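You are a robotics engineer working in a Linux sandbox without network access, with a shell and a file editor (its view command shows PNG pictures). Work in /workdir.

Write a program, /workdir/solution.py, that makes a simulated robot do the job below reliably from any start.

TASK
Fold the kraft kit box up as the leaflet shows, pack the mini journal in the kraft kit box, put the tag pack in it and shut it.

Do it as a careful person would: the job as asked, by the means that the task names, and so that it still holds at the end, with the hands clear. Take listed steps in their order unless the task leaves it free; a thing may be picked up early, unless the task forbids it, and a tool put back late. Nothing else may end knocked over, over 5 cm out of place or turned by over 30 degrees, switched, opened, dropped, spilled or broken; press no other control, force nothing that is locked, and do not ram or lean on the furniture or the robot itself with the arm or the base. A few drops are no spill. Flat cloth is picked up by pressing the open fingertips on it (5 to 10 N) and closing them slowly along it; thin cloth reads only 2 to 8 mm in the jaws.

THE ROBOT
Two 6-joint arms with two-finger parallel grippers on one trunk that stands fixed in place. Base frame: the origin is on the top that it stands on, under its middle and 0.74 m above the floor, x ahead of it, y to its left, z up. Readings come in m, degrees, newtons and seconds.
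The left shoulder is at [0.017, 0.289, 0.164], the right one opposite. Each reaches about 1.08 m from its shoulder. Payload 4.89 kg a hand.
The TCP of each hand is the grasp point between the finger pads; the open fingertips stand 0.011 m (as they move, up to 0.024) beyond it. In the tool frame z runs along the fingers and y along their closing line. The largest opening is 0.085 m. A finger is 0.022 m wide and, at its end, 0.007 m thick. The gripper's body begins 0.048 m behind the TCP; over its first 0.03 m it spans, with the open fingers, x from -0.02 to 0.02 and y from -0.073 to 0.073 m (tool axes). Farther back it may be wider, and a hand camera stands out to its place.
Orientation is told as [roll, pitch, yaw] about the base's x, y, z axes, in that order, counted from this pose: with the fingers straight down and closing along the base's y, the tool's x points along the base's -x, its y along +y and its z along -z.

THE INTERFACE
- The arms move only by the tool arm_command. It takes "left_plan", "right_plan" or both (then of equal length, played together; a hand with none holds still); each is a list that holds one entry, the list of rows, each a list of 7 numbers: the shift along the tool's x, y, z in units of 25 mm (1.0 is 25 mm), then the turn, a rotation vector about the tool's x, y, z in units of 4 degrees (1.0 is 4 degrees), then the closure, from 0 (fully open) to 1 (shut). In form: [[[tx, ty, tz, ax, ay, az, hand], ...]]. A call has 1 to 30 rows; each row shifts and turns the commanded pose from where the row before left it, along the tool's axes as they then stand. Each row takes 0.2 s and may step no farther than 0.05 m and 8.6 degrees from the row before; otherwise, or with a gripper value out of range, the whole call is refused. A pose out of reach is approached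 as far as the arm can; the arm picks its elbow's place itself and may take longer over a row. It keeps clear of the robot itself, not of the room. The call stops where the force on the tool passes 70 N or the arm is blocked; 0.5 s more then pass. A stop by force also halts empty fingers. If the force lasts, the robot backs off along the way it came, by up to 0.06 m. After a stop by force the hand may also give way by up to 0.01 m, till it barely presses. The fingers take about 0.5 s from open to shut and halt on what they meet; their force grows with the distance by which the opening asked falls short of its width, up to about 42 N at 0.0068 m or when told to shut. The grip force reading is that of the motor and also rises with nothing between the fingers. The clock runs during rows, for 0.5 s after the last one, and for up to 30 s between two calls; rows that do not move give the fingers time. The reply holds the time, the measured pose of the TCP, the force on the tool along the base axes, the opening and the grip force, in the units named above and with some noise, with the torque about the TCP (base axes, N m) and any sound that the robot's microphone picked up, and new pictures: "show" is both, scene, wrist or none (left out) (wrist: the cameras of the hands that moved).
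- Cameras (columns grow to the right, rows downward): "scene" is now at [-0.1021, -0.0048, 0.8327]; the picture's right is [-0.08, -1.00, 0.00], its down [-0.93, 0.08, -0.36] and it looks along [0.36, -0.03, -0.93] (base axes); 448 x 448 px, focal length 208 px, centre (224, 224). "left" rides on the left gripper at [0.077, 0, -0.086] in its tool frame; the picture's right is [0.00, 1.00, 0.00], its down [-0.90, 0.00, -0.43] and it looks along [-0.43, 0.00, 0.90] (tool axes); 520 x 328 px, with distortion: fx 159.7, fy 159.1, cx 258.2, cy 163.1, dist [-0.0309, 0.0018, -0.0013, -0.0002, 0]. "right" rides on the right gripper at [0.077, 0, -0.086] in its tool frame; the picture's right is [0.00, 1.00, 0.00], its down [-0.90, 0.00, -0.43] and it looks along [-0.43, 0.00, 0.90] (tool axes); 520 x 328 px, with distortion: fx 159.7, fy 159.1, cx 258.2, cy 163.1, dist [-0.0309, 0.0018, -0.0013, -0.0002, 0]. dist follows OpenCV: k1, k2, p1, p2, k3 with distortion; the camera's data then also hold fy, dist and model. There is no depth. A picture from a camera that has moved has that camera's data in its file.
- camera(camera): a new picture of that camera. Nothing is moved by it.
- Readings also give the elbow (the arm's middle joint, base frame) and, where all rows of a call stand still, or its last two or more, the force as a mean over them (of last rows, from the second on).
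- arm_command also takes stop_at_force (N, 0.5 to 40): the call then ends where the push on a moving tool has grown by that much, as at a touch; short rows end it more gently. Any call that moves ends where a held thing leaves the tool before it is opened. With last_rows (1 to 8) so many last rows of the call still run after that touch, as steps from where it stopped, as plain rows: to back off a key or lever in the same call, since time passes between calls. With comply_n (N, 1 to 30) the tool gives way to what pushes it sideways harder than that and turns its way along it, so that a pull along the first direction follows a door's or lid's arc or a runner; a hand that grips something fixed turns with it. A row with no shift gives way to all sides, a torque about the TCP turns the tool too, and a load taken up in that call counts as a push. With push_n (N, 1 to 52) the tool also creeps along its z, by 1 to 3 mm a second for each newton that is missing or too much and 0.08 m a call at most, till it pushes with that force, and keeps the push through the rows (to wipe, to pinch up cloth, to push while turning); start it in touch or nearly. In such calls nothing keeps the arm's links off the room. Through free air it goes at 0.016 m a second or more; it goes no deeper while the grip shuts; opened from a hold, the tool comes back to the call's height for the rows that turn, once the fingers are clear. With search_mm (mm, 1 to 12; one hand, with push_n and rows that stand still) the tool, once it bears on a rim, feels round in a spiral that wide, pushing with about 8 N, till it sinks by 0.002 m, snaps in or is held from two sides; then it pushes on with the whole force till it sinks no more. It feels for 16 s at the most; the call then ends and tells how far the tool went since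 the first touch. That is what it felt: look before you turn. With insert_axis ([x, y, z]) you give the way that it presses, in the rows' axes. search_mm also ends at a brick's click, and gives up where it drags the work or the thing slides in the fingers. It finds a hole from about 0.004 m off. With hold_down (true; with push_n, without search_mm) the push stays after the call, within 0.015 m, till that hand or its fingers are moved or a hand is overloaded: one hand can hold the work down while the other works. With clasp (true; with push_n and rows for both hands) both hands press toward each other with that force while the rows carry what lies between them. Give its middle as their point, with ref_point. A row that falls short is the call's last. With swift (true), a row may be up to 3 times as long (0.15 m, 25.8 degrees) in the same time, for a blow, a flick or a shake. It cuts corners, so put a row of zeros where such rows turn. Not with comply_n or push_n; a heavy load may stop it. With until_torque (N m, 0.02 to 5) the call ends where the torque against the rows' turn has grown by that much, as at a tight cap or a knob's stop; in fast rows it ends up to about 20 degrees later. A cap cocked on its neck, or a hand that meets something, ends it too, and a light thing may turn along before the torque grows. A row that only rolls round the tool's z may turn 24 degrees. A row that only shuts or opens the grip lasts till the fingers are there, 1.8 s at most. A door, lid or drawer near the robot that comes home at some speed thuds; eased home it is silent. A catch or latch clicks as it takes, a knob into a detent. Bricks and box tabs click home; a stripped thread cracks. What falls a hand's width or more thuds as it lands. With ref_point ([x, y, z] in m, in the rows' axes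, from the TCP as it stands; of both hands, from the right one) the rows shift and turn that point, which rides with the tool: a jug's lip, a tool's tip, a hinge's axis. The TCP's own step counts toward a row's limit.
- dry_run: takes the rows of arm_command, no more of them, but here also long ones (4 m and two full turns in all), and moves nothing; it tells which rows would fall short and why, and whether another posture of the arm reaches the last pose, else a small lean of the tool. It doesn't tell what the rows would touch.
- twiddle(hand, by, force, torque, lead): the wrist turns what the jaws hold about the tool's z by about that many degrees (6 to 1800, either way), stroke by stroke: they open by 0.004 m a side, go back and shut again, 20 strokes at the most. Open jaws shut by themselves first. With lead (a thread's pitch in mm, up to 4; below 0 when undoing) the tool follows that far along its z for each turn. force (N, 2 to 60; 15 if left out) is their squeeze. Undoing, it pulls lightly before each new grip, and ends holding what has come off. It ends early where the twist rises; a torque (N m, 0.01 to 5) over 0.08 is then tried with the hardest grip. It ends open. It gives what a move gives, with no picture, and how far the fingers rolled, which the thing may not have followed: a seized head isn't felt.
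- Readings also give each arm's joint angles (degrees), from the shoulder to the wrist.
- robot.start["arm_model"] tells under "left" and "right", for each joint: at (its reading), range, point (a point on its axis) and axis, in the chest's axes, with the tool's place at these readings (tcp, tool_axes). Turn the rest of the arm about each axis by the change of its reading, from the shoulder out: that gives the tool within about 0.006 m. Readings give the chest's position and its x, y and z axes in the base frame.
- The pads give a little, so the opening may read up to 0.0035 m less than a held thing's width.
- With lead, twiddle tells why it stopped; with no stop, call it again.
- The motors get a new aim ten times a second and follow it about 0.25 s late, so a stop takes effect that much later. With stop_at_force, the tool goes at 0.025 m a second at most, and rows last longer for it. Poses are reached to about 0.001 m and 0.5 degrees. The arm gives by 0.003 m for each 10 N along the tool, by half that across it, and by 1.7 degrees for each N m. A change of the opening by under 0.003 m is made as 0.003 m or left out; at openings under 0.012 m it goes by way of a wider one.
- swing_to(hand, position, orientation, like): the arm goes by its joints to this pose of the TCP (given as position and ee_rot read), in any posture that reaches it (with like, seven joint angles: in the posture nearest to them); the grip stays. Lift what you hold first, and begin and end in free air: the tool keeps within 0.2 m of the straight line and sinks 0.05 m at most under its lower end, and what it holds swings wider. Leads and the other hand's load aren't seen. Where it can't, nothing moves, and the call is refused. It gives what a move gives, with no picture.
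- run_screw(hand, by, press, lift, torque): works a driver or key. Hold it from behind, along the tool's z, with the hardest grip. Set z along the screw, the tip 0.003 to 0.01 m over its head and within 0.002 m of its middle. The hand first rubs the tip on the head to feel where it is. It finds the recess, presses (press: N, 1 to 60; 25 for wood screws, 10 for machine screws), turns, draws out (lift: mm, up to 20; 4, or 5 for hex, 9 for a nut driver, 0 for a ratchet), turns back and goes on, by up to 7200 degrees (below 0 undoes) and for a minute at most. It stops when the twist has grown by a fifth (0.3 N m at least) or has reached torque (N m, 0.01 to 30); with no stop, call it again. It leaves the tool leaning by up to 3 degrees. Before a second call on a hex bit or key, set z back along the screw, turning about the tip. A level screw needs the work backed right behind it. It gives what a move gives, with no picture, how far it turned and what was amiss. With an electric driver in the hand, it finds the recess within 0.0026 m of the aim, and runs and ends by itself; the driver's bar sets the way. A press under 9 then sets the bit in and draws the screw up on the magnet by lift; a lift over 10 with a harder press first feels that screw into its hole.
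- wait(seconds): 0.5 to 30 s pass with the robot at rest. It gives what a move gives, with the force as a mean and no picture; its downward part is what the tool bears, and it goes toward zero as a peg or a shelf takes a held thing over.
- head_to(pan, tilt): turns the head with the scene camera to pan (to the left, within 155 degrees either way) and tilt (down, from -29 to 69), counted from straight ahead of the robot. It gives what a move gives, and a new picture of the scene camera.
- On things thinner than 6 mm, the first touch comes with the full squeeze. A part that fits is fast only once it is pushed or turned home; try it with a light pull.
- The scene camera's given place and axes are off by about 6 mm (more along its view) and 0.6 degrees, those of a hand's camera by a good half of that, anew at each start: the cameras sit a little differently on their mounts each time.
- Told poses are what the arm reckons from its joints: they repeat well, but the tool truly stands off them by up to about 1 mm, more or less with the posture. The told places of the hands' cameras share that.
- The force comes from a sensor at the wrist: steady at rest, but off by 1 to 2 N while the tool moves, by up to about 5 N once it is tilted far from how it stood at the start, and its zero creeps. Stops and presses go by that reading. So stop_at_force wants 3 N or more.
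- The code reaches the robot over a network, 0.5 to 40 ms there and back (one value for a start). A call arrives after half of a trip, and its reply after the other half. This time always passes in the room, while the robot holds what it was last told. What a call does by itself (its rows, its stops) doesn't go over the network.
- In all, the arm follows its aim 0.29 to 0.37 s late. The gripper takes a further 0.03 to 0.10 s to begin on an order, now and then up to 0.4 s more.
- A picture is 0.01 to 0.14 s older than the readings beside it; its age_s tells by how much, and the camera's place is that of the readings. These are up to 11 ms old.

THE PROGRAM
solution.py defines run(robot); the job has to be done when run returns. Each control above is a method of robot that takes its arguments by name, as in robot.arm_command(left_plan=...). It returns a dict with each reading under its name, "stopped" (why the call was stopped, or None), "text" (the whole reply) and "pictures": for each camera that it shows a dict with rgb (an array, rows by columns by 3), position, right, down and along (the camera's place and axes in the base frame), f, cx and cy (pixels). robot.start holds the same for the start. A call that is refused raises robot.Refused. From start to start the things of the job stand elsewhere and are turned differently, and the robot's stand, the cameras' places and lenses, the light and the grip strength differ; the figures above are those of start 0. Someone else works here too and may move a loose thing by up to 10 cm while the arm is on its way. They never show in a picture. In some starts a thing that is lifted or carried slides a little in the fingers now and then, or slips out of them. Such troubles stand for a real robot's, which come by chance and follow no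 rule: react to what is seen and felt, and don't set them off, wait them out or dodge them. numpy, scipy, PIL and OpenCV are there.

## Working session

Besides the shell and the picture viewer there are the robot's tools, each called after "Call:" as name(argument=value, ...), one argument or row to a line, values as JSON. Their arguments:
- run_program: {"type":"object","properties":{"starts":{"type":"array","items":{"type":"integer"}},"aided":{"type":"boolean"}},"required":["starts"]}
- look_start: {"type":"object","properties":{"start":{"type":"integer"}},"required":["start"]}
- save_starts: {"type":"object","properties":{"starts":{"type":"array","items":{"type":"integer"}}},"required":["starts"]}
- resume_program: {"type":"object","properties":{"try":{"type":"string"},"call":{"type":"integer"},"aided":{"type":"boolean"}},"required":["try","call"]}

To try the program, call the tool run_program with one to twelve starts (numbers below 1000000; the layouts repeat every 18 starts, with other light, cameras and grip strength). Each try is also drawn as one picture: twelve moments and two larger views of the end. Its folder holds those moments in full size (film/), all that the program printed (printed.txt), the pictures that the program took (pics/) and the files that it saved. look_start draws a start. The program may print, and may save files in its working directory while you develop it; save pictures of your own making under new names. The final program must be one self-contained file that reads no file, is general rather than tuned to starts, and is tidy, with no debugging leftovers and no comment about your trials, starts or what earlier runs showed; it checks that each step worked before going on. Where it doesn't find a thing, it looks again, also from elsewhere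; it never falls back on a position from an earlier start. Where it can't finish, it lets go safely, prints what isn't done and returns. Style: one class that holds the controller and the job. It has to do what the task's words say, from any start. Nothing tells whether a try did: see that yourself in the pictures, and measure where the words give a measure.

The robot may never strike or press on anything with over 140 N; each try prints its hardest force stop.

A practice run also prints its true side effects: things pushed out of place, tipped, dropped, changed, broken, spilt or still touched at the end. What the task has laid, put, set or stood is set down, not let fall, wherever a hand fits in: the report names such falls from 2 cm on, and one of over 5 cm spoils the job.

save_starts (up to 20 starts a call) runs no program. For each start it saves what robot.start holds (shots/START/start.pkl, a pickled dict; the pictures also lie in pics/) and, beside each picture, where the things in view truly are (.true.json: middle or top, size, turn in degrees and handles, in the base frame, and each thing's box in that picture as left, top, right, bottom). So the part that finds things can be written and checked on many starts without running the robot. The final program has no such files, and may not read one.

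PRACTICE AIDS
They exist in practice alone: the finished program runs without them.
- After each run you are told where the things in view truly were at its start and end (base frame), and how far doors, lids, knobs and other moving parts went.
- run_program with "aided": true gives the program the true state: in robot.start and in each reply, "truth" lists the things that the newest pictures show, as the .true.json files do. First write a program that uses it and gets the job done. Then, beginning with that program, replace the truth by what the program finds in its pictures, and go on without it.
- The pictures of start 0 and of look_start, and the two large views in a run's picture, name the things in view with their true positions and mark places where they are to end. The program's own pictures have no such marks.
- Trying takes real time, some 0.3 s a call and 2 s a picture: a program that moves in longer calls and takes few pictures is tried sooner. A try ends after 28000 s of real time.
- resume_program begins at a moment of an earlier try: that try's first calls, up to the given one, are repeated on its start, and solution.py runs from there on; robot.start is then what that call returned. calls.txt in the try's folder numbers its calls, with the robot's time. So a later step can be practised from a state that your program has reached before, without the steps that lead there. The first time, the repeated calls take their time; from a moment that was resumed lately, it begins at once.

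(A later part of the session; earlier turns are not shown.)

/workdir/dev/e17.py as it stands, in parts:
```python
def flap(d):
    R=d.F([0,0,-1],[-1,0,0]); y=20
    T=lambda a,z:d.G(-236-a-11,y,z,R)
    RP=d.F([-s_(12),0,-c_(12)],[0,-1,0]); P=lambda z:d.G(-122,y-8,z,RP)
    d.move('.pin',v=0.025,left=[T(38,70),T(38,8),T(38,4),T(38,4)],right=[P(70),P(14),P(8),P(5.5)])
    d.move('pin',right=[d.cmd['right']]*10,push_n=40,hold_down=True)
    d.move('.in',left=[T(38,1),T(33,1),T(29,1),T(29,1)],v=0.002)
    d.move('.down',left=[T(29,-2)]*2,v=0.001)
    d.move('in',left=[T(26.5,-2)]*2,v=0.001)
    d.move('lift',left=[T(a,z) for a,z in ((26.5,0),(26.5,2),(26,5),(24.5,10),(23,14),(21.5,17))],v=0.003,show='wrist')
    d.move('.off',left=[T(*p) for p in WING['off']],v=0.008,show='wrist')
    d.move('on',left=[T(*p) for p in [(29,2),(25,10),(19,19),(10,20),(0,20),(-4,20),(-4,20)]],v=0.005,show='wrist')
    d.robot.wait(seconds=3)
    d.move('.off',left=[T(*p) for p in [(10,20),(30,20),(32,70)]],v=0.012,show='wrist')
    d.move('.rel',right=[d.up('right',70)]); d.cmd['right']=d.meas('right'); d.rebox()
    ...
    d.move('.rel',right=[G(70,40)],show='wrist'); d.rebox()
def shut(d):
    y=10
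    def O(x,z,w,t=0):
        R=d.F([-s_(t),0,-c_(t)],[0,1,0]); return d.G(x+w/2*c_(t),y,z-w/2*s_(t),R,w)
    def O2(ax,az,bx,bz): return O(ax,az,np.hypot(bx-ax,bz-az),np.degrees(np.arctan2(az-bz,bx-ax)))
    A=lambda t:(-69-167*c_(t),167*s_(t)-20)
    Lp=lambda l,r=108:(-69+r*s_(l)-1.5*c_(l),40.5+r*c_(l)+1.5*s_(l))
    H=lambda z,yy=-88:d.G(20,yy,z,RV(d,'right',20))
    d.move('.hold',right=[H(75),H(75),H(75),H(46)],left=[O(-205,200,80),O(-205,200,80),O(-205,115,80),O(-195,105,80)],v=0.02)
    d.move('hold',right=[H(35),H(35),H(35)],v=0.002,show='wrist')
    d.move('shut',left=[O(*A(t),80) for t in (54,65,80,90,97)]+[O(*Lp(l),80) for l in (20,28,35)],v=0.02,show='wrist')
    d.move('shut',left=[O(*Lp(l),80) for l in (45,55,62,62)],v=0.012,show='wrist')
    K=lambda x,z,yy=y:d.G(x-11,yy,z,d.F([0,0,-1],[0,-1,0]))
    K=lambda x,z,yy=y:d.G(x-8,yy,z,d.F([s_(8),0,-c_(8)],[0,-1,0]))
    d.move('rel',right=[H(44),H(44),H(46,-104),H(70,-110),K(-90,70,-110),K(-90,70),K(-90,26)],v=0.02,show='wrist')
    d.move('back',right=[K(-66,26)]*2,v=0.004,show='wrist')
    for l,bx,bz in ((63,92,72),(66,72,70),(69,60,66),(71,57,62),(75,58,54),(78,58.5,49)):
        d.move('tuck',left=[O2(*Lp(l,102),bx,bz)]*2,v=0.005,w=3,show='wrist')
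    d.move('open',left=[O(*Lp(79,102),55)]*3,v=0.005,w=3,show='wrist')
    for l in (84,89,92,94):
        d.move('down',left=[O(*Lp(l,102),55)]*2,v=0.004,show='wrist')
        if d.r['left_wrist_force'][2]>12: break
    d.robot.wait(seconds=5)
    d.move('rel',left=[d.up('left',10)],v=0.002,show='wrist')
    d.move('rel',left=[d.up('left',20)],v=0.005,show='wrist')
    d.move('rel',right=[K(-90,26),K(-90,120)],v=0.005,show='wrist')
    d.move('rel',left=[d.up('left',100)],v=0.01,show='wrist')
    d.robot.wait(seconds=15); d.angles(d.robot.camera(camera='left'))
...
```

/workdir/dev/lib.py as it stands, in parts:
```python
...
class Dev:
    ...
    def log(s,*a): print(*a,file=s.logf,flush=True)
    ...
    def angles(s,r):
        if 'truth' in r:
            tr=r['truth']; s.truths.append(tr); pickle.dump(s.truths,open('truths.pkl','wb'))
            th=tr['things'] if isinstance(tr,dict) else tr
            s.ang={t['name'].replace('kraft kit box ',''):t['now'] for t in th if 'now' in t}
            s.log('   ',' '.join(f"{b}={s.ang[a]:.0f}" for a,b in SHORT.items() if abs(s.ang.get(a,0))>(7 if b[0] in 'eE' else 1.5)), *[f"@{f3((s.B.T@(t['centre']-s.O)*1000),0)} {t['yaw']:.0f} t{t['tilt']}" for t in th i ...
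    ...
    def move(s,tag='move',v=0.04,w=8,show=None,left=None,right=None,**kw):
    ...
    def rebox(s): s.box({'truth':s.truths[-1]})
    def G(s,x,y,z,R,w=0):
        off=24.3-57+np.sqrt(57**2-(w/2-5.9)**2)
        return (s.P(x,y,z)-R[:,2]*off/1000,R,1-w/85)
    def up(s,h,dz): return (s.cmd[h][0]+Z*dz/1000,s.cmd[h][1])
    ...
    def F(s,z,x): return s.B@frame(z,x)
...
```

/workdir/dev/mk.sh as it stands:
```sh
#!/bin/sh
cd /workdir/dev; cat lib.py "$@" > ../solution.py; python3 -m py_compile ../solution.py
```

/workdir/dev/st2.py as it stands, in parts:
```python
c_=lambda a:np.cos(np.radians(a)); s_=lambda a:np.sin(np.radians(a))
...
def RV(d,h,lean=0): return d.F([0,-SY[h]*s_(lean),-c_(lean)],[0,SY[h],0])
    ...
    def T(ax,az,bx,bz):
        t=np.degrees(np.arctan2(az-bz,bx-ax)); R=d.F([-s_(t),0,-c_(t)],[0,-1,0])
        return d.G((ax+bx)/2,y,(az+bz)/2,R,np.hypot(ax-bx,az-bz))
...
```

Call:
resume_program(
  try="021_start7",
  call=88,
  aided=true,
)

```text
start 7: the program crashed; ended at 313 s after 39 calls; force stops 1, the hardest at 70 N; side effects: none; picture: runs/028_start7/film.png
truly, at the start (base frame, m): kraft kit box middle [0.22, 0.011, 0.002], turned 118.0 degrees; mini journal middle [0.211, -0.243, 0.009], turned 47.0 degrees; kraft kit box inside top [0.218, 0.01, 0.003], turned 118.0 degrees; tag pack middle [0.138, 0.236, 0.008], turned 101.0 degrees; kraft kit box inner wall middle [0.338, 0.073, 0.002], turned to 0.0 degrees (shut 90.0, open 0.0); kraft kit box left front ear middle [0.349, -0.041, 0.002], turned to 0.0 degrees (shut 90.0, open 0.0); kraft kit box wall top middle [0.319, 0.063, 0.002], turned to -0.0 degrees (shut 90.0, open 0.0); kraft kit box right front ear middle [0.25, 0.147, 0.002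], turned to 0.0 degrees (shut 90.0, open 0.0); kraft kit box left side middle [0.269, -0.083, 0.002], turned to 0.0 degrees (shut 90.0, open 0.0); kraft kit box front wall middle [0.298, 0.052, 0.002], turned to -0.0 degrees (shut 90.0, open 0.0)
truly, at the end (base frame, m): kraft kit box middle [0.285, -0.021, 0.002], turned 70.0 degrees; mini journal middle [0.211, -0.243, 0.009], turned 47.0 degrees; kraft kit box inside top [0.284, -0.02, 0.003], turned 70.0 degrees; tag pack middle [0.138, 0.236, 0.008], turned 101.0 degrees; kraft kit box back wall middle [0.206, 0.008, 0.014], turned to 37.9 degrees (shut 90.0, open 0.0); kraft kit box wall top middle [0.347, -0.043, 0.041], turned to 82.3 degrees (shut 90.0, open 0.0); kraft kit box inner wall middle [0.344, -0.042, 0.022], turned to 96.5 degrees (shut 90.0, open 0.0); kraft kit box front wall middle [0.351, -0.044, 0.021], turned to 89.3 degrees (shut 90.0, open 0.0); kraft kit box right back ear middle [0.245, 0.063, 0.021], turned to 87.8 degrees (shut 90.0, open 0.0); kraft kit box lid middle [0.144, 0.03, 0.065], turned to -0.4 degrees (shut 90.0, open 0.0); kraft kit box left back ear middle [0.201, -0.059, 0.021], turned to 88.4 degrees (shut 90.0, open 0.0); kraft kit box left front ear middle [0.326, -0.102, 0.022], turned to 89.5 degrees (shut 90.0, open 0.0); kraft kit box right lid wing middle [0.178, 0.105, 0.078], turned to 89.3 degrees (shut 90.0, open 0.0); kraft kit box right side middle [0.315, 0.061, 0.021], turned to 88.6 degrees (shut 90.0, open 0.0); kraft kit box left lid wing middle [0.122, -0.048, 0.077], turned to 95.9 degrees (shut 90.0, open 0.0); kraft kit box left side middle [0.256, -0.103, 0.021], turned to 88.6 degrees (shut 90.0, open 0.0)
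truly, parts that move: kraft kit box inner wall turns from 90 (shut) to 0 (open) degrees: 0 at the start, 0 to 97.6 on the way, 96.5 at the end; kraft kit box left front ear turns from 90 (shut) to 0 (open) degrees: 0 at the start, 0 to 89.5 on the way, 89.5 at the end; kraft kit box wall top turns from 90 (shut) to 0 (open) degrees: -0 at the start, -0 to 83.3 on the way, 82.3 at the end; kraft kit box right front ear turns from 90 (shut) to 0 (open) degrees: 0 at the start, 0 to 89.5 on the way, 89.5 at the end; kraft kit box left side turns from 90 (shut) to 0 (open) degrees: 0 at the start, 0 to 88.6 on the way, 88.6 at the end; kraft kit box front wall turns from 90 (shut) to 0 (open) degrees: -0 at the start, -0 to 90 on the way, 89.3 at the end; kraft kit box right lid wing turns from 90 (shut) to 0 (open) degrees: 95.8 at the start, 89.3 to 95.8 on the way, 89.3 at the end; kraft kit box left lid wing turns from 90 (shut) to 0 (open) degrees: 96 at the start, 95.9 to 96 on the way, 95.9 at the end
Traceback (most recent call last):
  File "solution.py", line 335, in run
    flap(d); raise_lid(d); shut(d)
                           ~~~~^^^
  File "solution.py", line 325, in shut
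    d.move('down',left=[O(*Lp(l,102),55)]*2,v=0.004,show='wrist')
    ~~~~~~^^^^^^^^^^^^^^^^^^^^^^^^^^^^^^^^^^^^^^^^^^^^^^^^^^^^^^^
  File "solution.py", line 94, in move
    if 'out of reach' in s.r['text']: raise RuntimeError('short')
                                      ^^^^^^^^^^^^^^^^^^^^^^^^^^^
RuntimeError: short
```

```bash
cd /workdir; cat runs/028_start7/log.txt | sed 's/S+=8. S-=8. //; s/F=[89]. T=8. I=9. //'
```

```text
    e+=88 e-=88 W+=96 W-=96 @[310 -19 2] 70 t0
pin 225s | R p[-122.4 12.5 2.3] e[-0.5 0.5 -3.2] F[4.6 -9.5 32.5]
in 230s | L p[-277.5 20.4 0.0] e[-3.8 0.3 2.0] F[0.0 0.0 0.8] STOP in row 4 (left hand): F passed its limit at 7
lift 232s | L p[-269.1 20.1 16.9] F[-0.2 -0.1 -0.3]
    e-=88 W+=96 W-=96 @[5 1 2] 70 t0
    e-=88 W+=96 W-=96 @[5 1 2] 70 t0
on 237s | L p[-243.0 19.8 20.2] F[0.1 0.1 -0.7]
    e-=88 W+=96 W-=96 @[5 1 2] 70 t0
    e-=88 W+=96 W-=96 @[5 1 2] 70 t0
arc 253s | L p[-130.0 80.8 119.1] e[-2.1 0.7 0.9] F[-3.4 1.7 1.1] w3.2
    e+=88 e-=88 B=51 L=6 W+=90 W-=96 P=-9 @[1 -1 3] 70 t1
    e+=88 e-=88 B=23 W+=89 W-=96 P=-9 @[0 -1 3] 70 t1
    e+=88 e-=88 B=23 W+=89 W-=96 P=-9 @[0 0 3] 70 t1
    e-=88 B=23 W+=89 W-=96 P=-9 @[-1 -0 3] 70 t1
push 268s | L p[-71.5 30.2 147.2] F[-0.6 -0.2 -0.6]
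    e-=90 B=91 L=10 W+=89 W-=96 P=-34 @[0 0 4] 70 t1
    e+=88 e-=88 B=45 W+=89 W-=96 P=-36 @[0 0 3] 70 t1
slide 278s | R p[66.3 -40.4 16.2] F[1.2 -0.3 2.2] w9.6
    e+=88 e-=88 B=44 W+=89 W-=96 P=-36 @[0 -1 2] 70 t0
hold 288s | R p[19.8 -87.7 39.9] e[-0.2 0.2 4.9] F[-1.3 -2.3 14.8]
    e+=88 e-=88 B=38 W+=89 W-=96 P=-36 @[0 0 2] 70 t0
shut 291s | L p[31.3 10.0 130.7] F[0.2 -0.0 -0.3] w80.0
    e+=88 e-=88 B=38 W+=89 W-=96 P=-36 @[0 0 2] 70 t0
shut 293s | L p[65.5 9.8 93.2] F[0.4 -0.1 0.2] w80.0
    e+=88 e-=88 B=38 W+=89 W-=96 P=-36 @[0 0 2] 70 t0
rel 298s | R p[-98.2 10.1 27.4] e[-0.2 0.2 1.4] F[0.5 -0.7 0.5]
    S+=89 E-=90 e+=88 e-=88 B=38 W+=89 W-=96 P=-36 @[0 0 5] 70 t3
back 300s | R p[-73.7 9.8 26.6] F[-0.3 -0.6 0.2]
    E-=90 e+=88 e-=88 B=38 W+=89 W-=96 @[0 0 2] 70 t0
tuck 302s | L p[56.5 10.4 81.3] e[-0.1 0.4 1.2] F[0.2 0.1 0.2] w72.7
    E-=90 e+=88 e-=88 B=38 W+=89 W-=96 @[0 0 2] 70 t0
tuck 303s | L p[47.6 10.2 77.2] F[0.7 0.1 0.1] w50.8
    S+=89 E+=90 E-=90 e+=88 e-=88 B=38 W+=89 W-=96 @[0 0 2] 70 t0
tuck 304s | L p[43.2 10.1 73.1] F[0.4 -0.3 0.0] w36.7
    E-=90 e+=88 e-=88 B=38 W+=89 W-=96 @[0 0 2] 70 t0
tuck 306s | L p[42.3 10.2 69.0] F[0.8 -0.4 0.4] w34.0
    S+=89 E+=90 E-=90 e+=88 e-=88 B=38 W+=89 W-=96 @[0 0 2] 70 t0
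tuck 307s | L p[43.6 10.0 61.7] F[0.0 0.2 0.4] w34.0
    S+=89 E+=90 E-=90 e+=88 e-=88 B=38 W+=89 W-=96 @[0 0 2] 70 t0
tuck 308s | L p[44.3 10.6 56.5] F[0.5 -0.2 0.5] w30.7
    S+=89 E+=90 E-=90 e+=88 e-=88 B=38 W+=89 W-=96 @[0 0 2] 70 t0
open 311s | L p[57.8 10.6 62.0] a1.4 F[0.5 -0.1 -0.2] w54.8
    E-=90 e+=88 e-=88 B=38 W+=89 W-=96 @[0 0 2] 70 t0
down 312s | L p[57.8 10.5 60.8] e[-1.5 0.6 8.2] a1.4 F[0.2 -0.0 -0.4] w54.8
    E-=90 e+=88 e-=88 B=38 W+=89 W-=96 @[0 0 2] 70 t0
down 313s | L p[57.8 10.5 60.8] e[-2.2 0.6 17.1] a1.4 F[0.0 0.2 -0.4] w54.8 ## left hand out of reach, approached as far as the arm can: row 1 (row 1: the arm would meet the other arm; short by 0.003 m and 0.0 degrees)
```

```bash
cd /workdir/dev; python - <<'E'
s=open('/workdir/dev/e17.py').read()
a=s.index("    RP=d.F("); b=s.index("    d.move('on',left=[T(*p) for p in [(29,2)")
s=s[:a]+s[b:]
a=s.index('def shut'); b=s.index('def run')
t=s[a:b]
t=t.replace("'left'","'@@'").replace("'right'","'left'").replace("'@@'","'right'").replace('left=','@@').replace('right=','left=').replace('@@','right=').replace('left_wrist','right_wrist')
t=t.replace("y=10","y=0").replace("[0,1,0]); return","[0,-1,0]); return").replace("yy=-88","yy=88").replace("-104","104").replace("-110","110").replace("-c_(8)],[0,-1,0]","-c_(8)],[0,1,0]")
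t=t.replace("    d.move('.hold',left","""    d.move('.go',right=[d.up('right',160)],left=[d.G(-100,170,200,RV(d,'left'))])
    d.move('.go',right=[O(-100,210,80)],left=[H(120,130)])
    d.move('.hold',left""")
s=s[:a]+t+s[b:]
open('/workdir/dev/e17.py','w').write(s)
print(t)
E
bash mk.sh st2.py st3.py e17.py
```

```text
def shut(d):
    y=0
    def O(x,z,w,t=0):
        R=d.F([-s_(t),0,-c_(t)],[0,-1,0]); return d.G(x+w/2*c_(t),y,z-w/2*s_(t),R,w)
    def O2(ax,az,bx,bz): return O(ax,az,np.hypot(bx-ax,bz-az),np.degrees(np.arctan2(az-bz,bx-ax)))
    A=lambda t:(-69-167*c_(t),167*s_(t)-20)
    Lp=lambda l,r=108:(-69+r*s_(l)-1.5*c_(l),40.5+r*c_(l)+1.5*s_(l))
    H=lambda z,yy=88:d.G(20,yy,z,RV(d,'left',20))
    d.move('.go',right=[d.up('right',160)],left=[d.G(-100,170,200,RV(d,'left'))])
    d.move('.go',right=[O(-100,210,80)],left=[H(120,130)])
    d.move('.hold',left=[H(75),H(75),H(75),H(46)],right=[O(-205,200,80),O(-205,200,80),O(-205,115,80),O(-195,105,80)],v=0.02)
    d.move('hold',left=[H(35),H(35),H(35)],v=0.002,show='wrist')
    d.move('shut',right=[O(*A(t),80) for t in (54,65,80,90,97)]+[O(*Lp(l),80) for l in (20,28,35)],v=0.02,show='wrist')
    d.move('shut',right=[O(*Lp(l),80) for l in (45,55,62,62)],v=0.012,show='wrist')
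    K=lambda x,z,yy=y:d.G(x-11,yy,z,d.F([0,0,-1],[0,-1,0]))
    K=lambda x,z,yy=y:d.G(x-8,yy,z,d.F([s_(8),0,-c_(8)],[0,1,0]))
    d.move('rel',left=[H(44),H(44),H(46,104),H(70,110),K(-90,70,110),K(-90,70),K(-90,26)],v=0.02,show='wrist')
    d.move('back',left=[K(-66,26)]*2,v=0.004,show='wrist')
    for l,bx,bz in ((63,92,72),(66,72,70),(69,60,66),(71,57,62),(75,58,54),(78,58.5,49)):
        d.move('tuck',right=[O2(*Lp(l,102),bx,bz)]*2,v=0.005,w=3,show='wrist')
    d.move('open',right=[O(*Lp(79,102),55)]*3,v=0.005,w=3,show='wrist')
    for l in (84,89,92,94):
        d.move('down',right=[O(*Lp(l,102),55)]*2,v=0.004,show='wrist')
        if d.r['right_wrist_force'][2]>12: break
    d.robot.wait(seconds=5)
    d.move('rel',right=[d.up('right',10)],v=0.002,show='wrist')
    d.move('rel',right=[d.up('right',20)],v=0.005,show='wrist')
    d.move('rel',left=[K(-90,26),K(-90,120)],v=0.005,show='wrist')
    d.move('rel',right=[d.up('right',100)],v=0.01,show='wrist')
    d.robot.wait(seconds=15); d.angles(d.robot.camera(camera='right'))
```

Call:
resume_program(
  try="025_start7",
  call=96,
  aided=true,
)

```text
start 7: the program ran to its end; ended at 354 s after 43 calls; force stops 0; side effects: kit box flap is still touched; picture: runs/029_start7/film.png
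truly, at the start (base frame, m): kraft kit box middle [0.22, 0.011, 0.002], turned 118.0 degrees; mini journal middle [0.211, -0.243, 0.009], turned 47.0 degrees; kraft kit box inside top [0.218, 0.01, 0.003], turned 118.0 degrees; tag pack middle [0.138, 0.236, 0.008], turned 101.0 degrees; kraft kit box inner wall middle [0.338, 0.073, 0.002], turned to 0.0 degrees (shut 90.0, open 0.0); kraft kit box left front ear middle [0.349, -0.041, 0.002], turned to 0.0 degrees (shut 90.0, open 0.0); kraft kit box wall top middle [0.319, 0.063, 0.002], turned to -0.0 degrees (shut 90.0, open 0.0); kraft kit box right front ear middle [0.25, 0.147, 0.002], turned to 0.0 degrees (shut 90.0, open 0.0); kraft kit box left side middle [0.269, -0.083, 0.002], turned to 0.0 degrees (shut 90.0, open 0.0); kraft kit box front wall middle [0.298, 0.052, 0.002], turned to -0.0 degrees (shut 90.0, open 0.0)
truly, at the end (base frame, m): kraft kit box middle [0.332, -0.038, 0.002], turned 71.0 degrees; mini journal middle [0.211, -0.243, 0.009], turned 47.0 degrees; kraft kit box inside top [0.33, -0.038, 0.003], turned 71.0 degrees; tag pack middle [0.138, 0.236, 0.008], turned 101.0 degrees; kraft kit box lid flap middle [0.316, -0.033, 0.159], turned to -0.0 degrees (shut 90.0, open 0.0); kraft kit box lid middle [0.278, -0.02, 0.091], turned to 60.9 degrees (shut 90.0, open 0.0); kraft kit box right lid wing middle [0.318, 0.052, 0.085], turned to 94.0 degrees (shut 90.0, open 0.0); kraft kit box left lid wing middle [0.265, -0.1, 0.085], turned to 94.3 degrees (shut 90.0, open 0.0); kraft kit box back wall middle [0.257, -0.012, 0.018], turned to 59.4 degrees (shut 90.0, open 0.0); kraft kit box wall top middle [0.394, -0.06, 0.041], turned to 82.2 degrees (shut 90.0, open 0.0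); kraft kit box inner wall middle [0.39, -0.059, 0.022], turned to 96.7 degrees (shut 90.0, open 0.0); kraft kit box front wall middle [0.397, -0.061, 0.021], turned to 89.3 degrees (shut 90.0, open 0.0); kraft kit box right front ear middle [0.415, -0.001, 0.021], turned to 89.5 degrees (shut 90.0, open 0.0); kraft kit box right side middle [0.36, 0.044, 0.021], turned to 88.8 degrees (shut 90.0, open 0.0); kraft kit box left side middle [0.303, -0.12, 0.021], turned to 88.8 degrees (shut 90.0, open 0.0); kit box leaflet middle [-0.208, 0.083, 0.133], turned 80.0 degrees
truly, parts that move: kraft kit box inner wall turns from 90 (shut) to 0 (open) degrees: 0 at the start, 0 to 97.7 on the way, 96.7 at the end; kraft kit box left front ear turns from 90 (shut) to 0 (open) degrees: 0 at the start, 0 to 89.5 on the way, 89.5 at the end; kraft kit box wall top turns from 90 (shut) to 0 (open) degrees: -0 at the start, -0 to 83.4 on the way, 82.2 at the end; kraft kit box right front ear turns from 90 (shut) to 0 (open) degrees: 0 at the start, 0 to 89.5 on the way, 89.5 at the end; kraft kit box left side turns from 90 (shut) to 0 (open) degrees: 0 at the start, 0 to 88.8 on the way, 88.8 at the end; kraft kit box front wall turns from 90 (shut) to 0 (open) degrees: -0 at the start, -0 to 89.3 on the way, 89.3 at the end; kraft kit box right lid wing turns from 90 (shut) to 0 (open) degrees: 95.8 at the start, 90.1 to 95.8 on the way, 94 at the end; kraft kit box left lid wing turns from 90 (shut) to 0 (open) degrees: 96 at the start, 94.3 to 96 on the way, 94.3 at the end
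```

```bash
cd /workdir; cat runs/029_start7/log.txt | sed 's/S+=8. S-=8. //; s/F=[89]. T=8. I=9. //; s/[eE][+-]=[89]. //g'
```

```text
    T=83 I=96 W+=96 W-=96 P=12 @[311 -18 2] 70 t0
on 239s | L p[-244.3 19.9 20.0] e[-1.2 -0.2 0.0] F[-4.9 -1.0 0.5]
    T=83 I=96 W+=96 W-=96 P=102 @[0 0 2] 70 t0
    T=83 I=96 W+=96 W-=96 P=58 @[0 0 2] 70 t0
arc 254s | L p[-129.5 80.4 118.8] e[-1.6 0.3 0.6] F[-2.8 1.2 0.4] w2.9
    T=83 I=98 B=51 L=6 W+=90 W-=96 P=58 @[0 -1 3] 70 t1
    T=83 I=98 B=25 W+=90 W-=96 P=58 @[-1 -1 2] 70 t0
    T=83 I=98 B=23 W+=90 W-=96 P=58 @[-1 -0 2] 70 t0
    T=83 I=98 B=23 W+=90 W-=96 P=58 @[-1 -0 2] 70 t0
push 269s | L p[-71.7 30.4 147.4] F[-0.8 -0.2 -0.4]
    T=83 I=98 B=86 L=10 W+=90 W-=96 P=58 @[0 0 3] 70 t1
    T=83 I=98 B=42 W+=90 W-=96 P=58 @[-1 -0 2] 70 t0
slide 279s | R p[65.7 -40.0 15.5] F[0.7 -0.4 0.2] w9.6
    B=42 W+=90 W-=96 P=58 @[0 -1 2] 70 t0
hold 292s | L p[20.0 88.8 40.0] e[-0.1 1.0 5.0] F[-3.5 0.6 13.0]
    B=42 W+=90 W-=96 P=58 @[0 0 2] 70 t1
shut 296s | R p[31.7 -0.1 129.1] F[-1.9 -0.8 0.5] w80.0
    B=91 L=33 W+=90 W-=96 P=58 @[1 -1 2] 71 t0
shut 298s | R p[65.6 0.2 92.4] F[-1.7 -0.7 0.8] w80.4
    B=91 L=60 W+=94 W-=96 P=58 @[1 -1 2] 71 t0
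rel 302s | L p[-98.2 1.5 26.8] e[-0.2 1.4 0.8] F[0.3 0.1 -0.4]
    B=91 L=61 W+=96 W-=96 P=58 @[2 -0 2] 71 t0
back 304s | L p[-73.8 0.9 26.5] F[-0.4 -0.4 -0.5]
    B=91 L=59 W+=96 W-=96 P=58 @[6 0 2] 71 t0
tuck 306s | R p[57.2 0.7 79.5] F[0.1 -0.6 0.9] w72.7
    B=91 L=60 W+=96 W-=96 P=58 @[8 -0 2] 71 t0
tuck 308s | R p[48.0 0.5 78.1] F[1.3 -1.3 2.6] w52.8
    B=85 L=67 W+=96 W-=96 P=68 @[12 -0 2] 71 t0
tuck 309s | R p[43.3 1.0 77.3] e[0.5 0.9 3.3] a1.8 F[0.2 -3.4 10.1] w48.4
    B=84 L=68 W+=96 W-=96 P=82 @[12 -0 1] 71 t0
tuck 311s | R p[42.3 1.0 74.3] e[0.3 1.0 3.8] a2.1 F[1.5 -1.7 12.0] w46.8
    B=83 L=70 W+=96 W-=96 P=86 @[12 -0 1] 71 t0
tuck 312s | R p[45.2 0.7 67.3] e[1.5 0.6 4.0] a2.2 F[2.5 -0.4 12.8] w47.3
    B=83 L=73 W+=95 W-=96 P=85 @[12 -0 1] 71 t0
tuck 313s | R p[46.8 0.9 63.1] e[2.3 0.9 4.6] a2.7 F[4.0 -2.0 14.2] w48.4
    B=84 L=75 W+=95 W-=95 P=82 @[11 1 2] 71 t1
open 316s | R p[61.9 1.0 63.8] e[3.5 0.9 1.8] F[10.3 -0.2 5.2] w57.6
    B=85 L=82 W+=94 W-=94 P=6 @[9 -0 2] 71 t0
down 318s | R p[63.8 0.8 53.8] e[3.9 0.7 0.9] F[10.7 -0.2 3.3] w56.4
    B=86 L=87 W+=94 W-=94 P=-7 @[7 1 2] 71 t0
down 319s | R p[64.7 1.0 44.2] e[4.1 0.8 0.3] F[10.0 -0.2 2.4] w55.9
    S+=89 B=87 L=92 W+=94 W-=94 P=-19 @[6 0 2] 71 t0
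down 320s | R p[64.3 0.9 42.8] e[3.8 0.8 3.9] F[8.9 -2.7 11.7] w56.9
    S+=89 B=87 L=92 W+=94 W-=94 P=-19 @[6 0 2] 71 t0
down 321s | R p[63.8 0.9 42.3] e[3.5 0.8 6.8] F[8.3 -4.8 20.3] w58.0
    S+=89 B=87 L=92 W+=94 W-=94 P=-17 @[6 0 1] 71 t0
rel 329s | R p[64.4 0.9 45.6] e[3.8 0.8 0.7] a0.7 F[4.1 -0.4 0.5] w55.2 STOP in row 5 (right hand): the held thing left th
    S+=89 B=87 L=92 W+=94 W-=94 P=-20 @[6 0 2] 71 t0
rel 330s | R p[63.4 0.7 65.0] F[-0.1 -0.9 0.2] w54.4
    B=85 L=82 W+=94 W-=94 @[9 -0 2] 71 t0
rel 336s | L p[-100.4 1.3 120.9] e[-2.3 1.3 0.9] F[0.2 0.2 -0.6]
    B=85 L=82 W+=94 W-=94 @[9 -0 2] 71 t0
rel 338s | R p[63.3 0.8 165.1] F[0.0 -0.4 -0.4] w54.4
    B=59 L=61 W+=94 W-=94 @[50 0 2] 71 t0
    B=59 L=61 W+=94 W-=94 @[50 0 2] 71 t0
```

```bash
cd /workdir/dev; sed -n 108,122p ../runs/029_start7/calls.txt | tr '\n' ';'; cat > e18.py <<'E'
def shut(d):
    y=0; HZ=41.5
    def Q(x,z,t=0):
        "rear tip edge at (x,z), wrist leaning forward by t"
        return d.G(x+11*c_(t),y,z-11*s_(t),d.F([-s_(t),0,-c_(t)],[1,0,0]))
    def C(l,p,t=0,dx=0,dd=17): return Q(-69+128*s_(l)+dd*s_(l+p)-1.5*c_(l+p)+dx,HZ+128*c_(l)+dd*c_(l+p)+1.5*s_(l+p),t)
    A=lambda t:Q(-69-167*c_(t)-22,167*s_(t)-20)
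    H=lambda z,yy=88:d.G(20,yy,z,RV(d,'left',20))
    K=lambda x,z,yy=y:d.G(x-11,yy,z,d.F([0,0,-1],[-1,0,0]))
    d.move('.go',right=[d.up('right',160)],left=[d.G(-100,170,200,RV(d,'left'))])
    d.move('.go',right=[Q(-100,210)],left=[H(120,130)])
    d.move('.hold',left=[H(75),H(75),H(75),H(46)],right=[Q(-227,200),Q(-227,200),Q(-227,115),Q(-217,105)],v=0.02)
    d.move('hold',left=[H(35),H(35),H(35)],v=0.002)
    d.move('shut',right=[A(t) for t in (54,65,80,90)]+[Q(-70,143),Q(-40,139),Q(-5,138)],v=0.015,show='wrist')
    d.move('over',right=[Q(17,137),C(42.5,60),C(42.5,60)],v=0.008,show='wrist')
    d.move('arc',right=[C(50,61,4),C(55,62,7),C(59,63,10),C(59,63,10)],v=0.008,show='wrist')
    d.move('rel',left=[H(44),H(44),H(46,104),H(70,110),K(-90,70,110),K(-90,70),K(-90,15)],v=0.02,show='wrist')
    d.move('back',left=[K(-69,15)]*2,v=0.004,show='wrist')
    for l,p,dx in ((63,75,0),(66,90,0),(70,104,-1),(73,106,-1),(77,104,-1)):
        d.move('tuck',right=[C(l,p,12,dx)]*2,v=0.004,w=3,show='wrist')
    d.move('tuck',right=[Q(57,49,12)]*2,v=0.004,w=3,show='wrist')
    d.move('off',right=[Q(64,50,12)]*2,v=0.004,w=3,show='wrist')
    d.move('off',right=[Q(66,85,12),Q(25,85,0)],v=0.015,show='wrist')
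    for z in (55,47,42,38,35):
        d.move('down',right=[Q(25,z)]*2,v=0.004,show='wrist')
        if d.r['right_wrist_force'][2]>12: break
    d.robot.wait(seconds=5)
    d.move('rel',right=[d.up('right',10)],v=0.002,show='wrist')
    d.move('rel',right=[d.up('right',20)],v=0.005,show='wrist')
    d.move('rel',left=[K(-90,26),K(-90,120)],v=0.005,show='wrist')
    d.move('rel',right=[d.up('right',130)],v=0.01,show='wrist')
    d.robot.wait(seconds=15); d.angles(d.robot.camera(camera='right'))
def run(robot):
    d=Dev(robot); d.angles(robot.camera(camera='right')); d.rebox()
    shut(d)
E
bash mk.sh st2.py st3.py e18.py; cat > lg.sh <<'E'
#!/bin/sh
cat /workdir/runs/$1_*/log.txt | sed 's/S+=8. S-=8. //; s/F=[89]. T=8. I=9. //; s/T=8. I=9. //; s/[eE][+-]=[89]. //g; s/W+=9. W-=9. //' | awk '/^    /{printf " ->%s\n",$0; next} {printf "\n%s",$0}' | grep -v '^$' | tr -s ' '
E
```

```text
108 269.3 s arm_command;109 274.8 s wait;110 277.8 s arm_command;111 279.3 s arm_command;112 280.5 s arm_command;113 281.6 s arm_command;114 284.8 s arm_command;115 286.3 s arm_command;116 289.8 s arm_command;117 292.0 s arm_command;118 295.5 s arm_command;119 297.5 s arm_command;120 302.4 s arm_command;121 304.4 s arm_command;122 306.3 s arm_command;
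```

Call:
resume_program(
  try="029_start7",
  call=113,
  aided=true,
)

```text
start 7: the program ran to its end; ended at 362 s after 30 calls; force stops 0; side effects: kit box on the floor; picture: runs/030_start7/film.png
truly, at the start (base frame, m): kraft kit box middle [0.22, 0.011, 0.002], turned 118.0 degrees; mini journal middle [0.211, -0.243, 0.009], turned 47.0 degrees; kraft kit box inside top [0.218, 0.01, 0.003], turned 118.0 degrees; tag pack middle [0.138, 0.236, 0.008], turned 101.0 degrees; kraft kit box inner wall middle [0.338, 0.073, 0.002], turned to 0.0 degrees (shut 90.0, open 0.0); kraft kit box left front ear middle [0.349, -0.041, 0.002], turned to 0.0 degrees (shut 90.0, open 0.0); kraft kit box wall top middle [0.319, 0.063, 0.002], turned to -0.0 degrees (shut 90.0, open 0.0); kraft kit box right front ear middle [0.25, 0.147, 0.002], turned to 0.0 degrees (shut 90.0, open 0.0); kraft kit box left side middle [0.269, -0.083, 0.002], turned to 0.0 degrees (shut 90.0, open 0.0); kraft kit box front wall middle [0.298, 0.052, 0.002], turned to -0.0 degrees (shut 90.0, open 0.0)
truly, at the end (base frame, m): kraft kit box middle [0.706, 0.318, -0.738], turned -95.0 degrees; mini journal middle [0.211, -0.243, 0.009], turned 47.0 degrees; kraft kit box inside top [0.707, 0.318, -0.737], turned -95.0 degrees; tag pack middle [0.138, 0.236, 0.008], turned 101.0 degrees; kit box leaflet middle [-0.208, 0.083, 0.133], turned 80.0 degrees
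truly, parts that move: kraft kit box inner wall turns from 90 (shut) to 0 (open) degrees: 0 at the start, 0 to 97.7 on the way, 96.7 at the end; kraft kit box left front ear turns from 90 (shut) to 0 (open) degrees: 0 at the start, 0 to 0 on the way, 0 at the end; kraft kit box wall top turns from 90 (shut) to 0 (open) degrees: -0 at the start, -0 to 82.1 on the way, 82.1 at the end; kraft kit box right front ear turns from 90 (shut) to 0 (open) degrees: 0 at the start, 0 to 0 on the way, 0 at the end; kraft kit box left side turns from 90 (shut) to 0 (open) degrees: 0 at the start, 0 to 88.6 on the way, 88.6 at the end; kraft kit box front wall turns from 90 (shut) to 0 (open) degrees: -0 at the start, -0 to 89.3 on the way, 89.3 at the end; kraft kit box back wall turns from 90 (shut) to 0 (open) degrees: -0.3 at the start, -0.3 to 90.7 on the way, 90.7 at the end; kraft kit box lid flap turns from 90 (shut) to 0 (open) degrees: 11.7 at the start, 11.7 to 102.9 on the way, 57.2 at the end
```

```bash
cd /workdir; sh dev/lg.sh 030
```

```text
 -> B=42 P=58 @[285 -21 2] 70 t0
hold 294s | L p[21.2 87.7 40.4] e[1.1 -0.2 5.4] F[-3.2 0.5 13.7]
shut 298s | R p[5.9 0.6 137.6] F[-1.3 -1.3 0.8] -> B=91 L=34 P=57 @[31 -11 13] 88 t8
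over 300s | R p[44.9 0.5 132.9] F[-0.5 -1.0 0.2] ## heard: thud -> @[315 321 -634] 62 t99
arc 302s | R p[67.0 -0.1 97.8] F[-0.2 -0.9 -0.3] -> @[281 462 -738] -95 t0
rel 308s | L p[-100.3 -0.5 15.3] F[0.5 -0.0 -0.2] -> @[281 462 -738] -95 t0
back 310s | L p[-79.3 -0.3 15.2] F[0.1 0.1 -0.4] -> @[281 462 -738] -95 t0
tuck 312s | R p[68.4 0.3 85.6] F[0.3 -1.1 -0.3] -> @[281 462 -738] -95 t0
tuck 313s | R p[66.6 0.6 76.0] F[0.2 -1.0 -0.2] -> @[281 462 -738] -95 t0
tuck 315s | R p[63.7 0.4 65.8] F[-0.0 -1.1 -0.6] -> @[281 462 -738] -95 t0
tuck 316s | R p[64.9 0.0 59.6] F[0.2 -0.5 -0.3] -> @[281 462 -738] -95 t0
tuck 317s | R p[66.7 0.9 51.1] F[-0.3 -0.7 -0.3] -> @[281 462 -738] -95 t0
tuck 319s | R p[68.1 0.3 46.2] F[-0.4 -1.1 0.1] -> @[281 462 -738] -95 t0
off 320s | R p[74.9 0.0 46.9] F[-0.4 -0.9 -0.3] -> @[281 462 -738] -95 t0
off 322s | R p[36.2 0.2 85.6] F[0.9 -0.6 -0.3] -> @[281 462 -738] -95 t0
down 324s | R p[36.4 0.3 54.8] F[-0.1 -0.9 0.2] -> @[281 462 -738] -95 t0
down 326s | R p[36.4 0.1 47.0] F[0.3 -0.6 0.0] -> @[281 462 -738] -95 t0
down 327s | R p[36.3 0.1 42.0] F[0.1 -0.9 0.4] -> @[281 462 -738] -95 t0
down 328s | R p[36.3 0.3 37.9] F[-0.1 -0.6 0.0] -> @[281 462 -738] -95 t0
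down 329s | R p[36.5 0.3 34.8] F[0.3 -0.4 0.1] -> @[281 462 -738] -95 t0
rel 336s | R p[36.3 0.1 44.3] F[-0.1 -0.4 -0.1] -> @[281 462 -738] -95 t0
rel 338s | R p[36.0 0.9 64.6] F[-0.1 -0.0 -0.8] -> @[281 462 -738] -95 t0
rel 343s | L p[-100.9 0.1 119.7] F[0.6 -0.1 -0.1] -> @[281 462 -738] -95 t0
rel 346s | R p[35.9 0.1 194.4] F[0.2 -0.5 -0.7] -> @[281 462 -738] -95 t0
 -> @[281 462 -738] -95 t0
```

```bash
cd /workdir/dev; python - <<'E'
s=open('e18.py').read()
s=s.replace("    H=lambda z,yy=88:d.G(20,yy,z,RV(d,'left',20))\n","    H=lambda t,w:d.G(65.5,48+t*s_(40),27+t*c_(40),RV(d,'left',40),w)\n")
s=s.replace("left=[H(120,130)]","left=[H(120,36)]").replace("[H(75),H(75),H(75),H(46)]","[H(60,36),H(60,36),H(60,36),H(0,36)]").replace("[H(35),H(35),H(35)],v=0.002","[H(0,20),H(0,0),H(0,0),H(0,0)]")
a=s.index("    d.move('arc'"); b=s.index("    d.move('back'")
s=s[:a]+'''    d.move('rel',left=[H(0,30)]*3,show='wrist')
    d.move('rel',left=[H(0,30),H(90,30),K(-40,70,150),K(-90,70,130),K(-90,70),K(-90,15)],v=0.025,show='wrist')
    d.move('arc',right=[C(50,61,4),C(55,62,7),C(59,63,10),C(59,63,10)],v=0.008,show='wrist')
'''+s[b:]
s=s.replace("    d.move('over'","    if d.ang['lid']<20 or abs(d.ang['back wall']-90)>10: return\n    d.move('over'")
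open('e18.py','w').write(s)
E
bash mk.sh st2.py st3.py e18.py
```

```text
(no output)
```

Call:
resume_program(
  try="029_start7",
  call=113,
  aided=true,
)

```text
start 7: the program ran to its end; ended at 364 s after 31 calls; force stops 0; side effects: none; picture: runs/031_start7/film.png
truly, at the start (base frame, m): kraft kit box middle [0.22, 0.011, 0.002], turned 118.0 degrees; mini journal middle [0.211, -0.243, 0.009], turned 47.0 degrees; kraft kit box inside top [0.218, 0.01, 0.003], turned 118.0 degrees; tag pack middle [0.138, 0.236, 0.008], turned 101.0 degrees; kraft kit box inner wall middle [0.338, 0.073, 0.002], turned to 0.0 degrees (shut 90.0, open 0.0); kraft kit box left front ear middle [0.349, -0.041, 0.002], turned to 0.0 degrees (shut 90.0, open 0.0); kraft kit box wall top middle [0.319, 0.063, 0.002], turned to -0.0 degrees (shut 90.0, open 0.0); kraft kit box right front ear middle [0.25, 0.147, 0.002], turned to 0.0 degrees (shut 90.0, open 0.0); kraft kit box left side middle [0.269, -0.083, 0.002], turned to 0.0 degrees (shut 90.0, open 0.0); kraft kit box front wall middle [0.298, 0.052, 0.002], turned to -0.0 degrees (shut 90.0, open 0.0)
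truly, at the end (base frame, m): kraft kit box middle [0.316, -0.033, 0.002], turned 70.0 degrees; mini journal middle [0.211, -0.243, 0.009], turned 47.0 degrees; kraft kit box inside top [0.315, -0.033, 0.003], turned 70.0 degrees; tag pack middle [0.138, 0.236, 0.008], turned 101.0 degrees; kraft kit box lid middle [0.233, -0.003, 0.096], turned to 42.5 degrees (shut 90.0, open 0.0); kraft kit box lid flap middle [0.25, -0.009, 0.166], turned to 61.5 degrees (shut 90.0, open 0.0); kraft kit box left lid wing middle [0.219, -0.083, 0.098], turned to 95.8 degrees (shut 90.0, open 0.0); kraft kit box right lid wing middle [0.274, 0.068, 0.098], turned to 94.2 degrees (shut 90.0, open 0.0); kraft kit box back wall middle [0.24, -0.005, 0.017], turned to 51.4 degrees (shut 90.0, open 0.0); kraft kit box left back ear middle [0.232, -0.071, 0.021], turned to 88.4 degrees (shut 90.0, open 0.0); kraft kit box right back ear middle [0.276, 0.05, 0.021], turned to 87.8 degrees (shut 90.0, open 0.0); kraft kit box wall top middle [0.378, -0.056, 0.041], turned to 81.4 degrees (shut 90.0, open 0.0); kraft kit box left side middle [0.286, -0.115, 0.021], turned to 88.5 degrees (shut 90.0, open 0.0); kraft kit box right side middle [0.346, 0.048, 0.021], turned to 88.5 degrees (shut 90.0, open 0.0); kraft kit box inner wall middle [0.375, -0.055, 0.022], turned to 97.4 degrees (shut 90.0, open 0.0); kraft kit box front wall middle [0.381, -0.057, 0.021], turned to 89.3 degrees (shut 90.0, open 0.0)
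truly, parts that move: kraft kit box inner wall turns from 90 (shut) to 0 (open) degrees: 0 at the start, 0 to 98.3 on the way, 97.4 at the end; kraft kit box left front ear turns from 90 (shut) to 0 (open) degrees: 0 at the start, 0 to 0 on the way, 0 at the end; kraft kit box wall top turns from 90 (shut) to 0 (open) degrees: -0 at the start, -0 to 82.4 on the way, 81.4 at the end; kraft kit box right front ear turns from 90 (shut) to 0 (open) degrees: 0 at the start, 0 to 89.5 on the way, 89.5 at the end; kraft kit box left side turns from 90 (shut) to 0 (open) degrees: 0 at the start, 0 to 88.6 on the way, 88.5 at the end; kraft kit box front wall turns from 90 (shut) to 0 (open) degrees: -0 at the start, -0 to 90.6 on the way, 89.3 at the end; kraft kit box lid flap turns from 90 (shut) to 0 (open) degrees: 57.8 at the start, 57.7 to 106.1 on the way, 61.5 at the end; kraft kit box left back ear turns from 90 (shut) to 0 (open) degrees: 88.4 at the start, 88.3 to 90.1 on the way, 88.4 at the end
```

```bash
cd /workdir; sh dev/lg.sh 031
```

```text
 -> B=42 P=58 @[285 -21 2] 70 t0
hold 293s | L p[66.7 46.1 27.0] e[1.3 -1.6 0.2] F[0.8 0.0 -0.8] w9.6
shut 298s | R p[6.3 -0.3 138.0] F[-2.1 -0.7 0.4] -> B=91 L=41 P=58 @[1 0 4] 70 t1
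over 300s | R p[45.0 0.0 133.8] F[-0.4 -0.0 0.8] -> B=91 L=42 P=58 @[0 0 2] 70 t0
rel 301s | L p[66.7 46.6 27.4] e[1.3 -1.4 0.3] F[0.7 0.3 -1.0] w30.4 -> B=91 L=41 W+=94 P=60 @[-1 -0 2] 71 t0
rel 308s | L p[-100.7 -0.9 14.9] F[0.4 -0.4 0.1] -> B=91 L=41 W+=94 P=60 @[-1 -0 2] 71 t0
arc 310s | R p[67.0 0.8 97.5] F[-0.1 -1.3 1.0] -> B=91 L=56 W+=94 P=64 @[-2 0 2] 71 t0
back 312s | L p[-80.0 -1.1 14.9] F[-2.2 0.3 -0.2] -> B=90 L=56 W+=94 P=73 @[1 0 2] 71 t0
tuck 314s | R p[68.4 0.4 85.9] F[1.2 -0.2 1.1] -> B=90 L=60 P=83 @[1 -1 2] 71 t0
tuck 315s | R p[67.7 0.1 76.4] F[2.5 -0.2 1.4] -> B=90 L=63 P=92 @[1 -1 2] 71 t0
tuck 316s | R p[65.4 0.4 66.3] e[1.1 0.5 0.1] F[3.7 -1.6 1.7] -> B=90 L=67 P=104 @[1 -1 2] 71 t0
tuck 318s | R p[65.6 0.1 60.7] e[0.6 0.1 1.1] F[3.6 -0.5 1.3] -> B=90 L=70 P=106 @[1 -1 2] 71 t0
tuck 319s | R p[67.0 0.1 51.1] F[2.8 -0.7 1.3] -> B=90 L=74 P=106 @[1 -1 2] 71 t0
tuck 320s | R p[68.1 0.1 46.3] F[2.9 -0.3 0.6] -> B=90 L=76 P=104 @[1 -1 2] 71 t0
off 322s | R p[75.5 0.6 47.9] F[1.4 -1.2 0.8] -> B=90 L=76 W+=94 P=88 @[2 -0 2] 71 t0
off 324s | R p[36.4 0.4 85.0] F[0.5 -0.8 -0.1] -> B=61 L=48 P=63 @[32 -1 2] 70 t0
down 326s | R p[36.1 0.2 55.0] F[0.6 -1.0 0.5] -> B=61 L=48 P=63 @[32 -1 2] 70 t0
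down 328s | R p[36.2 0.3 47.1] F[0.4 -0.1 2.0] -> B=56 L=55 W+=94 P=70 @[32 -1 2] 70 t0
down 329s | R p[36.4 0.3 42.2] F[0.1 -0.4 2.8] -> B=49 L=64 P=69 @[32 -1 2] 70 t0
down 330s | R p[35.6 0.2 38.8] F[0.7 -0.5 3.3] -> B=44 L=70 P=68 @[32 -1 2] 70 t0
down 331s | R p[36.1 0.5 36.2] e[0.4 0.4 1.2] a0.7 F[0.6 -0.7 3.6] -> B=42 L=74 P=67 @[32 -1 4] 70 t2
rel 338s | R p[35.9 0.5 44.7] F[-0.1 -0.7 0.8] -> B=51 L=61 W+=94 P=67 @[32 -1 2] 70 t0
rel 340s | R p[36.0 0.2 65.1] F[0.0 -0.6 -0.9] -> B=56 L=54 P=62 @[32 -1 2] 70 t0
rel 345s | L p[-100.8 -0.9 119.5] F[0.4 -0.3 -0.4] -> B=53 L=44 P=62 @[33 -1 2] 70 t0
rel 348s | R p[36.2 -0.0 194.3] F[-0.2 -0.9 -0.5] -> B=51 L=42 P=62 @[33 -1 2] 70 t0
 -> B=51 L=42 P=62 @[33 -1 2] 70 t0
```

```bash
cd /workdir/dev; sed -n 114,124p ../runs/031_start7/calls.txt | tr '\n' ';'; python - <<'E'
s=open('e18.py').read()
a=s.index("    d.move('.go',right=[d.up"); b=s.index("    d.move('over'")
s=s[:a]+"    d.grip['left']=1\n"+s[b:]
s=s.replace("dd=17","dd=11")
a=s.index("    d.move('arc'"); b=s.index("    for z in (55")
s=s[:a]+'''    d.move('back',left=[K(-69.5,15)]*2,v=0.004,show='wrist')
    for l,p,dx in ((50,70,0),(58,80,-1),(64,92,-2),(70,104,-3),(74,106,-3),(78,104,-3),(81,102,-2.5)):
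        d.move('tuck',right=[C(l,p,5,dx)]*2,v=0.005,w=3,show='wrist')
    d.move('tuck',right=[Q(56,46.5,5)]*2,v=0.004,w=3,show='wrist')
    d.move('off',right=[Q(60,47,5)]*2,v=0.002,w=3,show='wrist')
    d.move('off',right=[Q(66,48,5)]*2,v=0.002,w=3,show='wrist')
    d.move('off',right=[Q(68,85,5),Q(25,85,0)],v=0.015,show='wrist')
    if d.ang['lid']<70: return
'''+s[b:]
open('e18.py','w').write(s)
E
bash mk.sh st2.py st3.py e18.py
```

```text
114 281.6 s camera;115 284.7 s arm_command;116 287.7 s arm_command;117 291.6 s arm_command;118 293.2 s arm_command;119 297.5 s arm_command;120 299.5 s arm_command;121 301.0 s arm_command;122 307.6 s arm_command;123 309.9 s arm_command;124 312.0 s arm_command;
```

Call:
resume_program(
  try="031_start7",
  call=119,
  aided=true,
)

```text
start 7: the program ran to its end; ended at 366 s after 28 calls; force stops 0; side effects: none; picture: runs/032_start7/film.png
truly, at the start (base frame, m): kraft kit box middle [0.22, 0.011, 0.002], turned 118.0 degrees; mini journal middle [0.211, -0.243, 0.009], turned 47.0 degrees; kraft kit box inside top [0.218, 0.01, 0.003], turned 118.0 degrees; tag pack middle [0.138, 0.236, 0.008], turned 101.0 degrees; kraft kit box inner wall middle [0.338, 0.073, 0.002], turned to 0.0 degrees (shut 90.0, open 0.0); kraft kit box left front ear middle [0.349, -0.041, 0.002], turned to 0.0 degrees (shut 90.0, open 0.0); kraft kit box wall top middle [0.319, 0.063, 0.002], turned to -0.0 degrees (shut 90.0, open 0.0); kraft kit box right front ear middle [0.25, 0.147, 0.002], turned to 0.0 degrees (shut 90.0, open 0.0); kraft kit box left side middle [0.269, -0.083, 0.002], turned to 0.0 degrees (shut 90.0, open 0.0); kraft kit box front wall middle [0.298, 0.052, 0.002], turned to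 -0.0 degrees (shut 90.0, open 0.0)
truly, at the end (base frame, m): mini journal middle [0.211, -0.243, 0.009], turned 47.0 degrees; kraft kit box inside top [0.287, -0.022, 0.003], turned 71.0 degrees; tag pack middle [0.138, 0.236, 0.008], turned 101.0 degrees; kraft kit box back wall middle [0.222, 0.001, 0.021], turned to 87.0 degrees (shut 90.0, open 0.0); kraft kit box lid middle [0.282, -0.02, 0.037], turned to 95.9 degrees (shut 90.0, open 0.0); kraft kit box wall top middle [0.351, -0.044, 0.041], turned to 81.5 degrees (shut 90.0, open 0.0); kraft kit box right side middle [0.317, 0.059, 0.021], turned to 89.7 degrees (shut 90.0, open 0.0); kraft kit box left side middle [0.26, -0.104, 0.021], turned to 89.7 degrees (shut 90.0, open 0.0); kraft kit box inner wall middle [0.347, -0.043, 0.022], turned to 97.4 degrees (shut 90.0, open 0.0); kraft kit box front wall middle [0.354, -0.045, 0.021], turned to 89.3 degrees (shut 90.0, open 0.0); kraft kit box lid flap middle [0.343, -0.042, 0.019], turned to 83.5 degrees (shut 90.0, open 0.0); kit box leaflet middle [-0.208, 0.083, 0.133], turned 80.0 degrees
truly, parts that move: kraft kit box inner wall turns from 90 (shut) to 0 (open) degrees: 0 at the start, 0 to 98.3 on the way, 97.4 at the end; kraft kit box left front ear turns from 90 (shut) to 0 (open) degrees: 0 at the start, 0 to 89.5 on the way, 89.5 at the end; kraft kit box wall top turns from 90 (shut) to 0 (open) degrees: -0 at the start, -0 to 82.4 on the way, 81.5 at the end; kraft kit box right front ear turns from 90 (shut) to 0 (open) degrees: 0 at the start, 0 to 89.5 on the way, 89.5 at the end; kraft kit box left side turns from 90 (shut) to 0 (open) degrees: 0 at the start, 0 to 89.7 on the way, 89.7 at the end; kraft kit box front wall turns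 from 90 (shut) to 0 (open) degrees: -0 at the start, -0 to 90.6 on the way, 89.3 at the end; kraft kit box lid flap turns from 90 (shut) to 0 (open) degrees: 57.8 at the start, 57.7 to 100.3 on the way, 83.5 at the end; kraft kit box left back ear turns from 90 (shut) to 0 (open) degrees: 88.4 at the start, 88.4 to 90.1 on the way, 90 at the end
```

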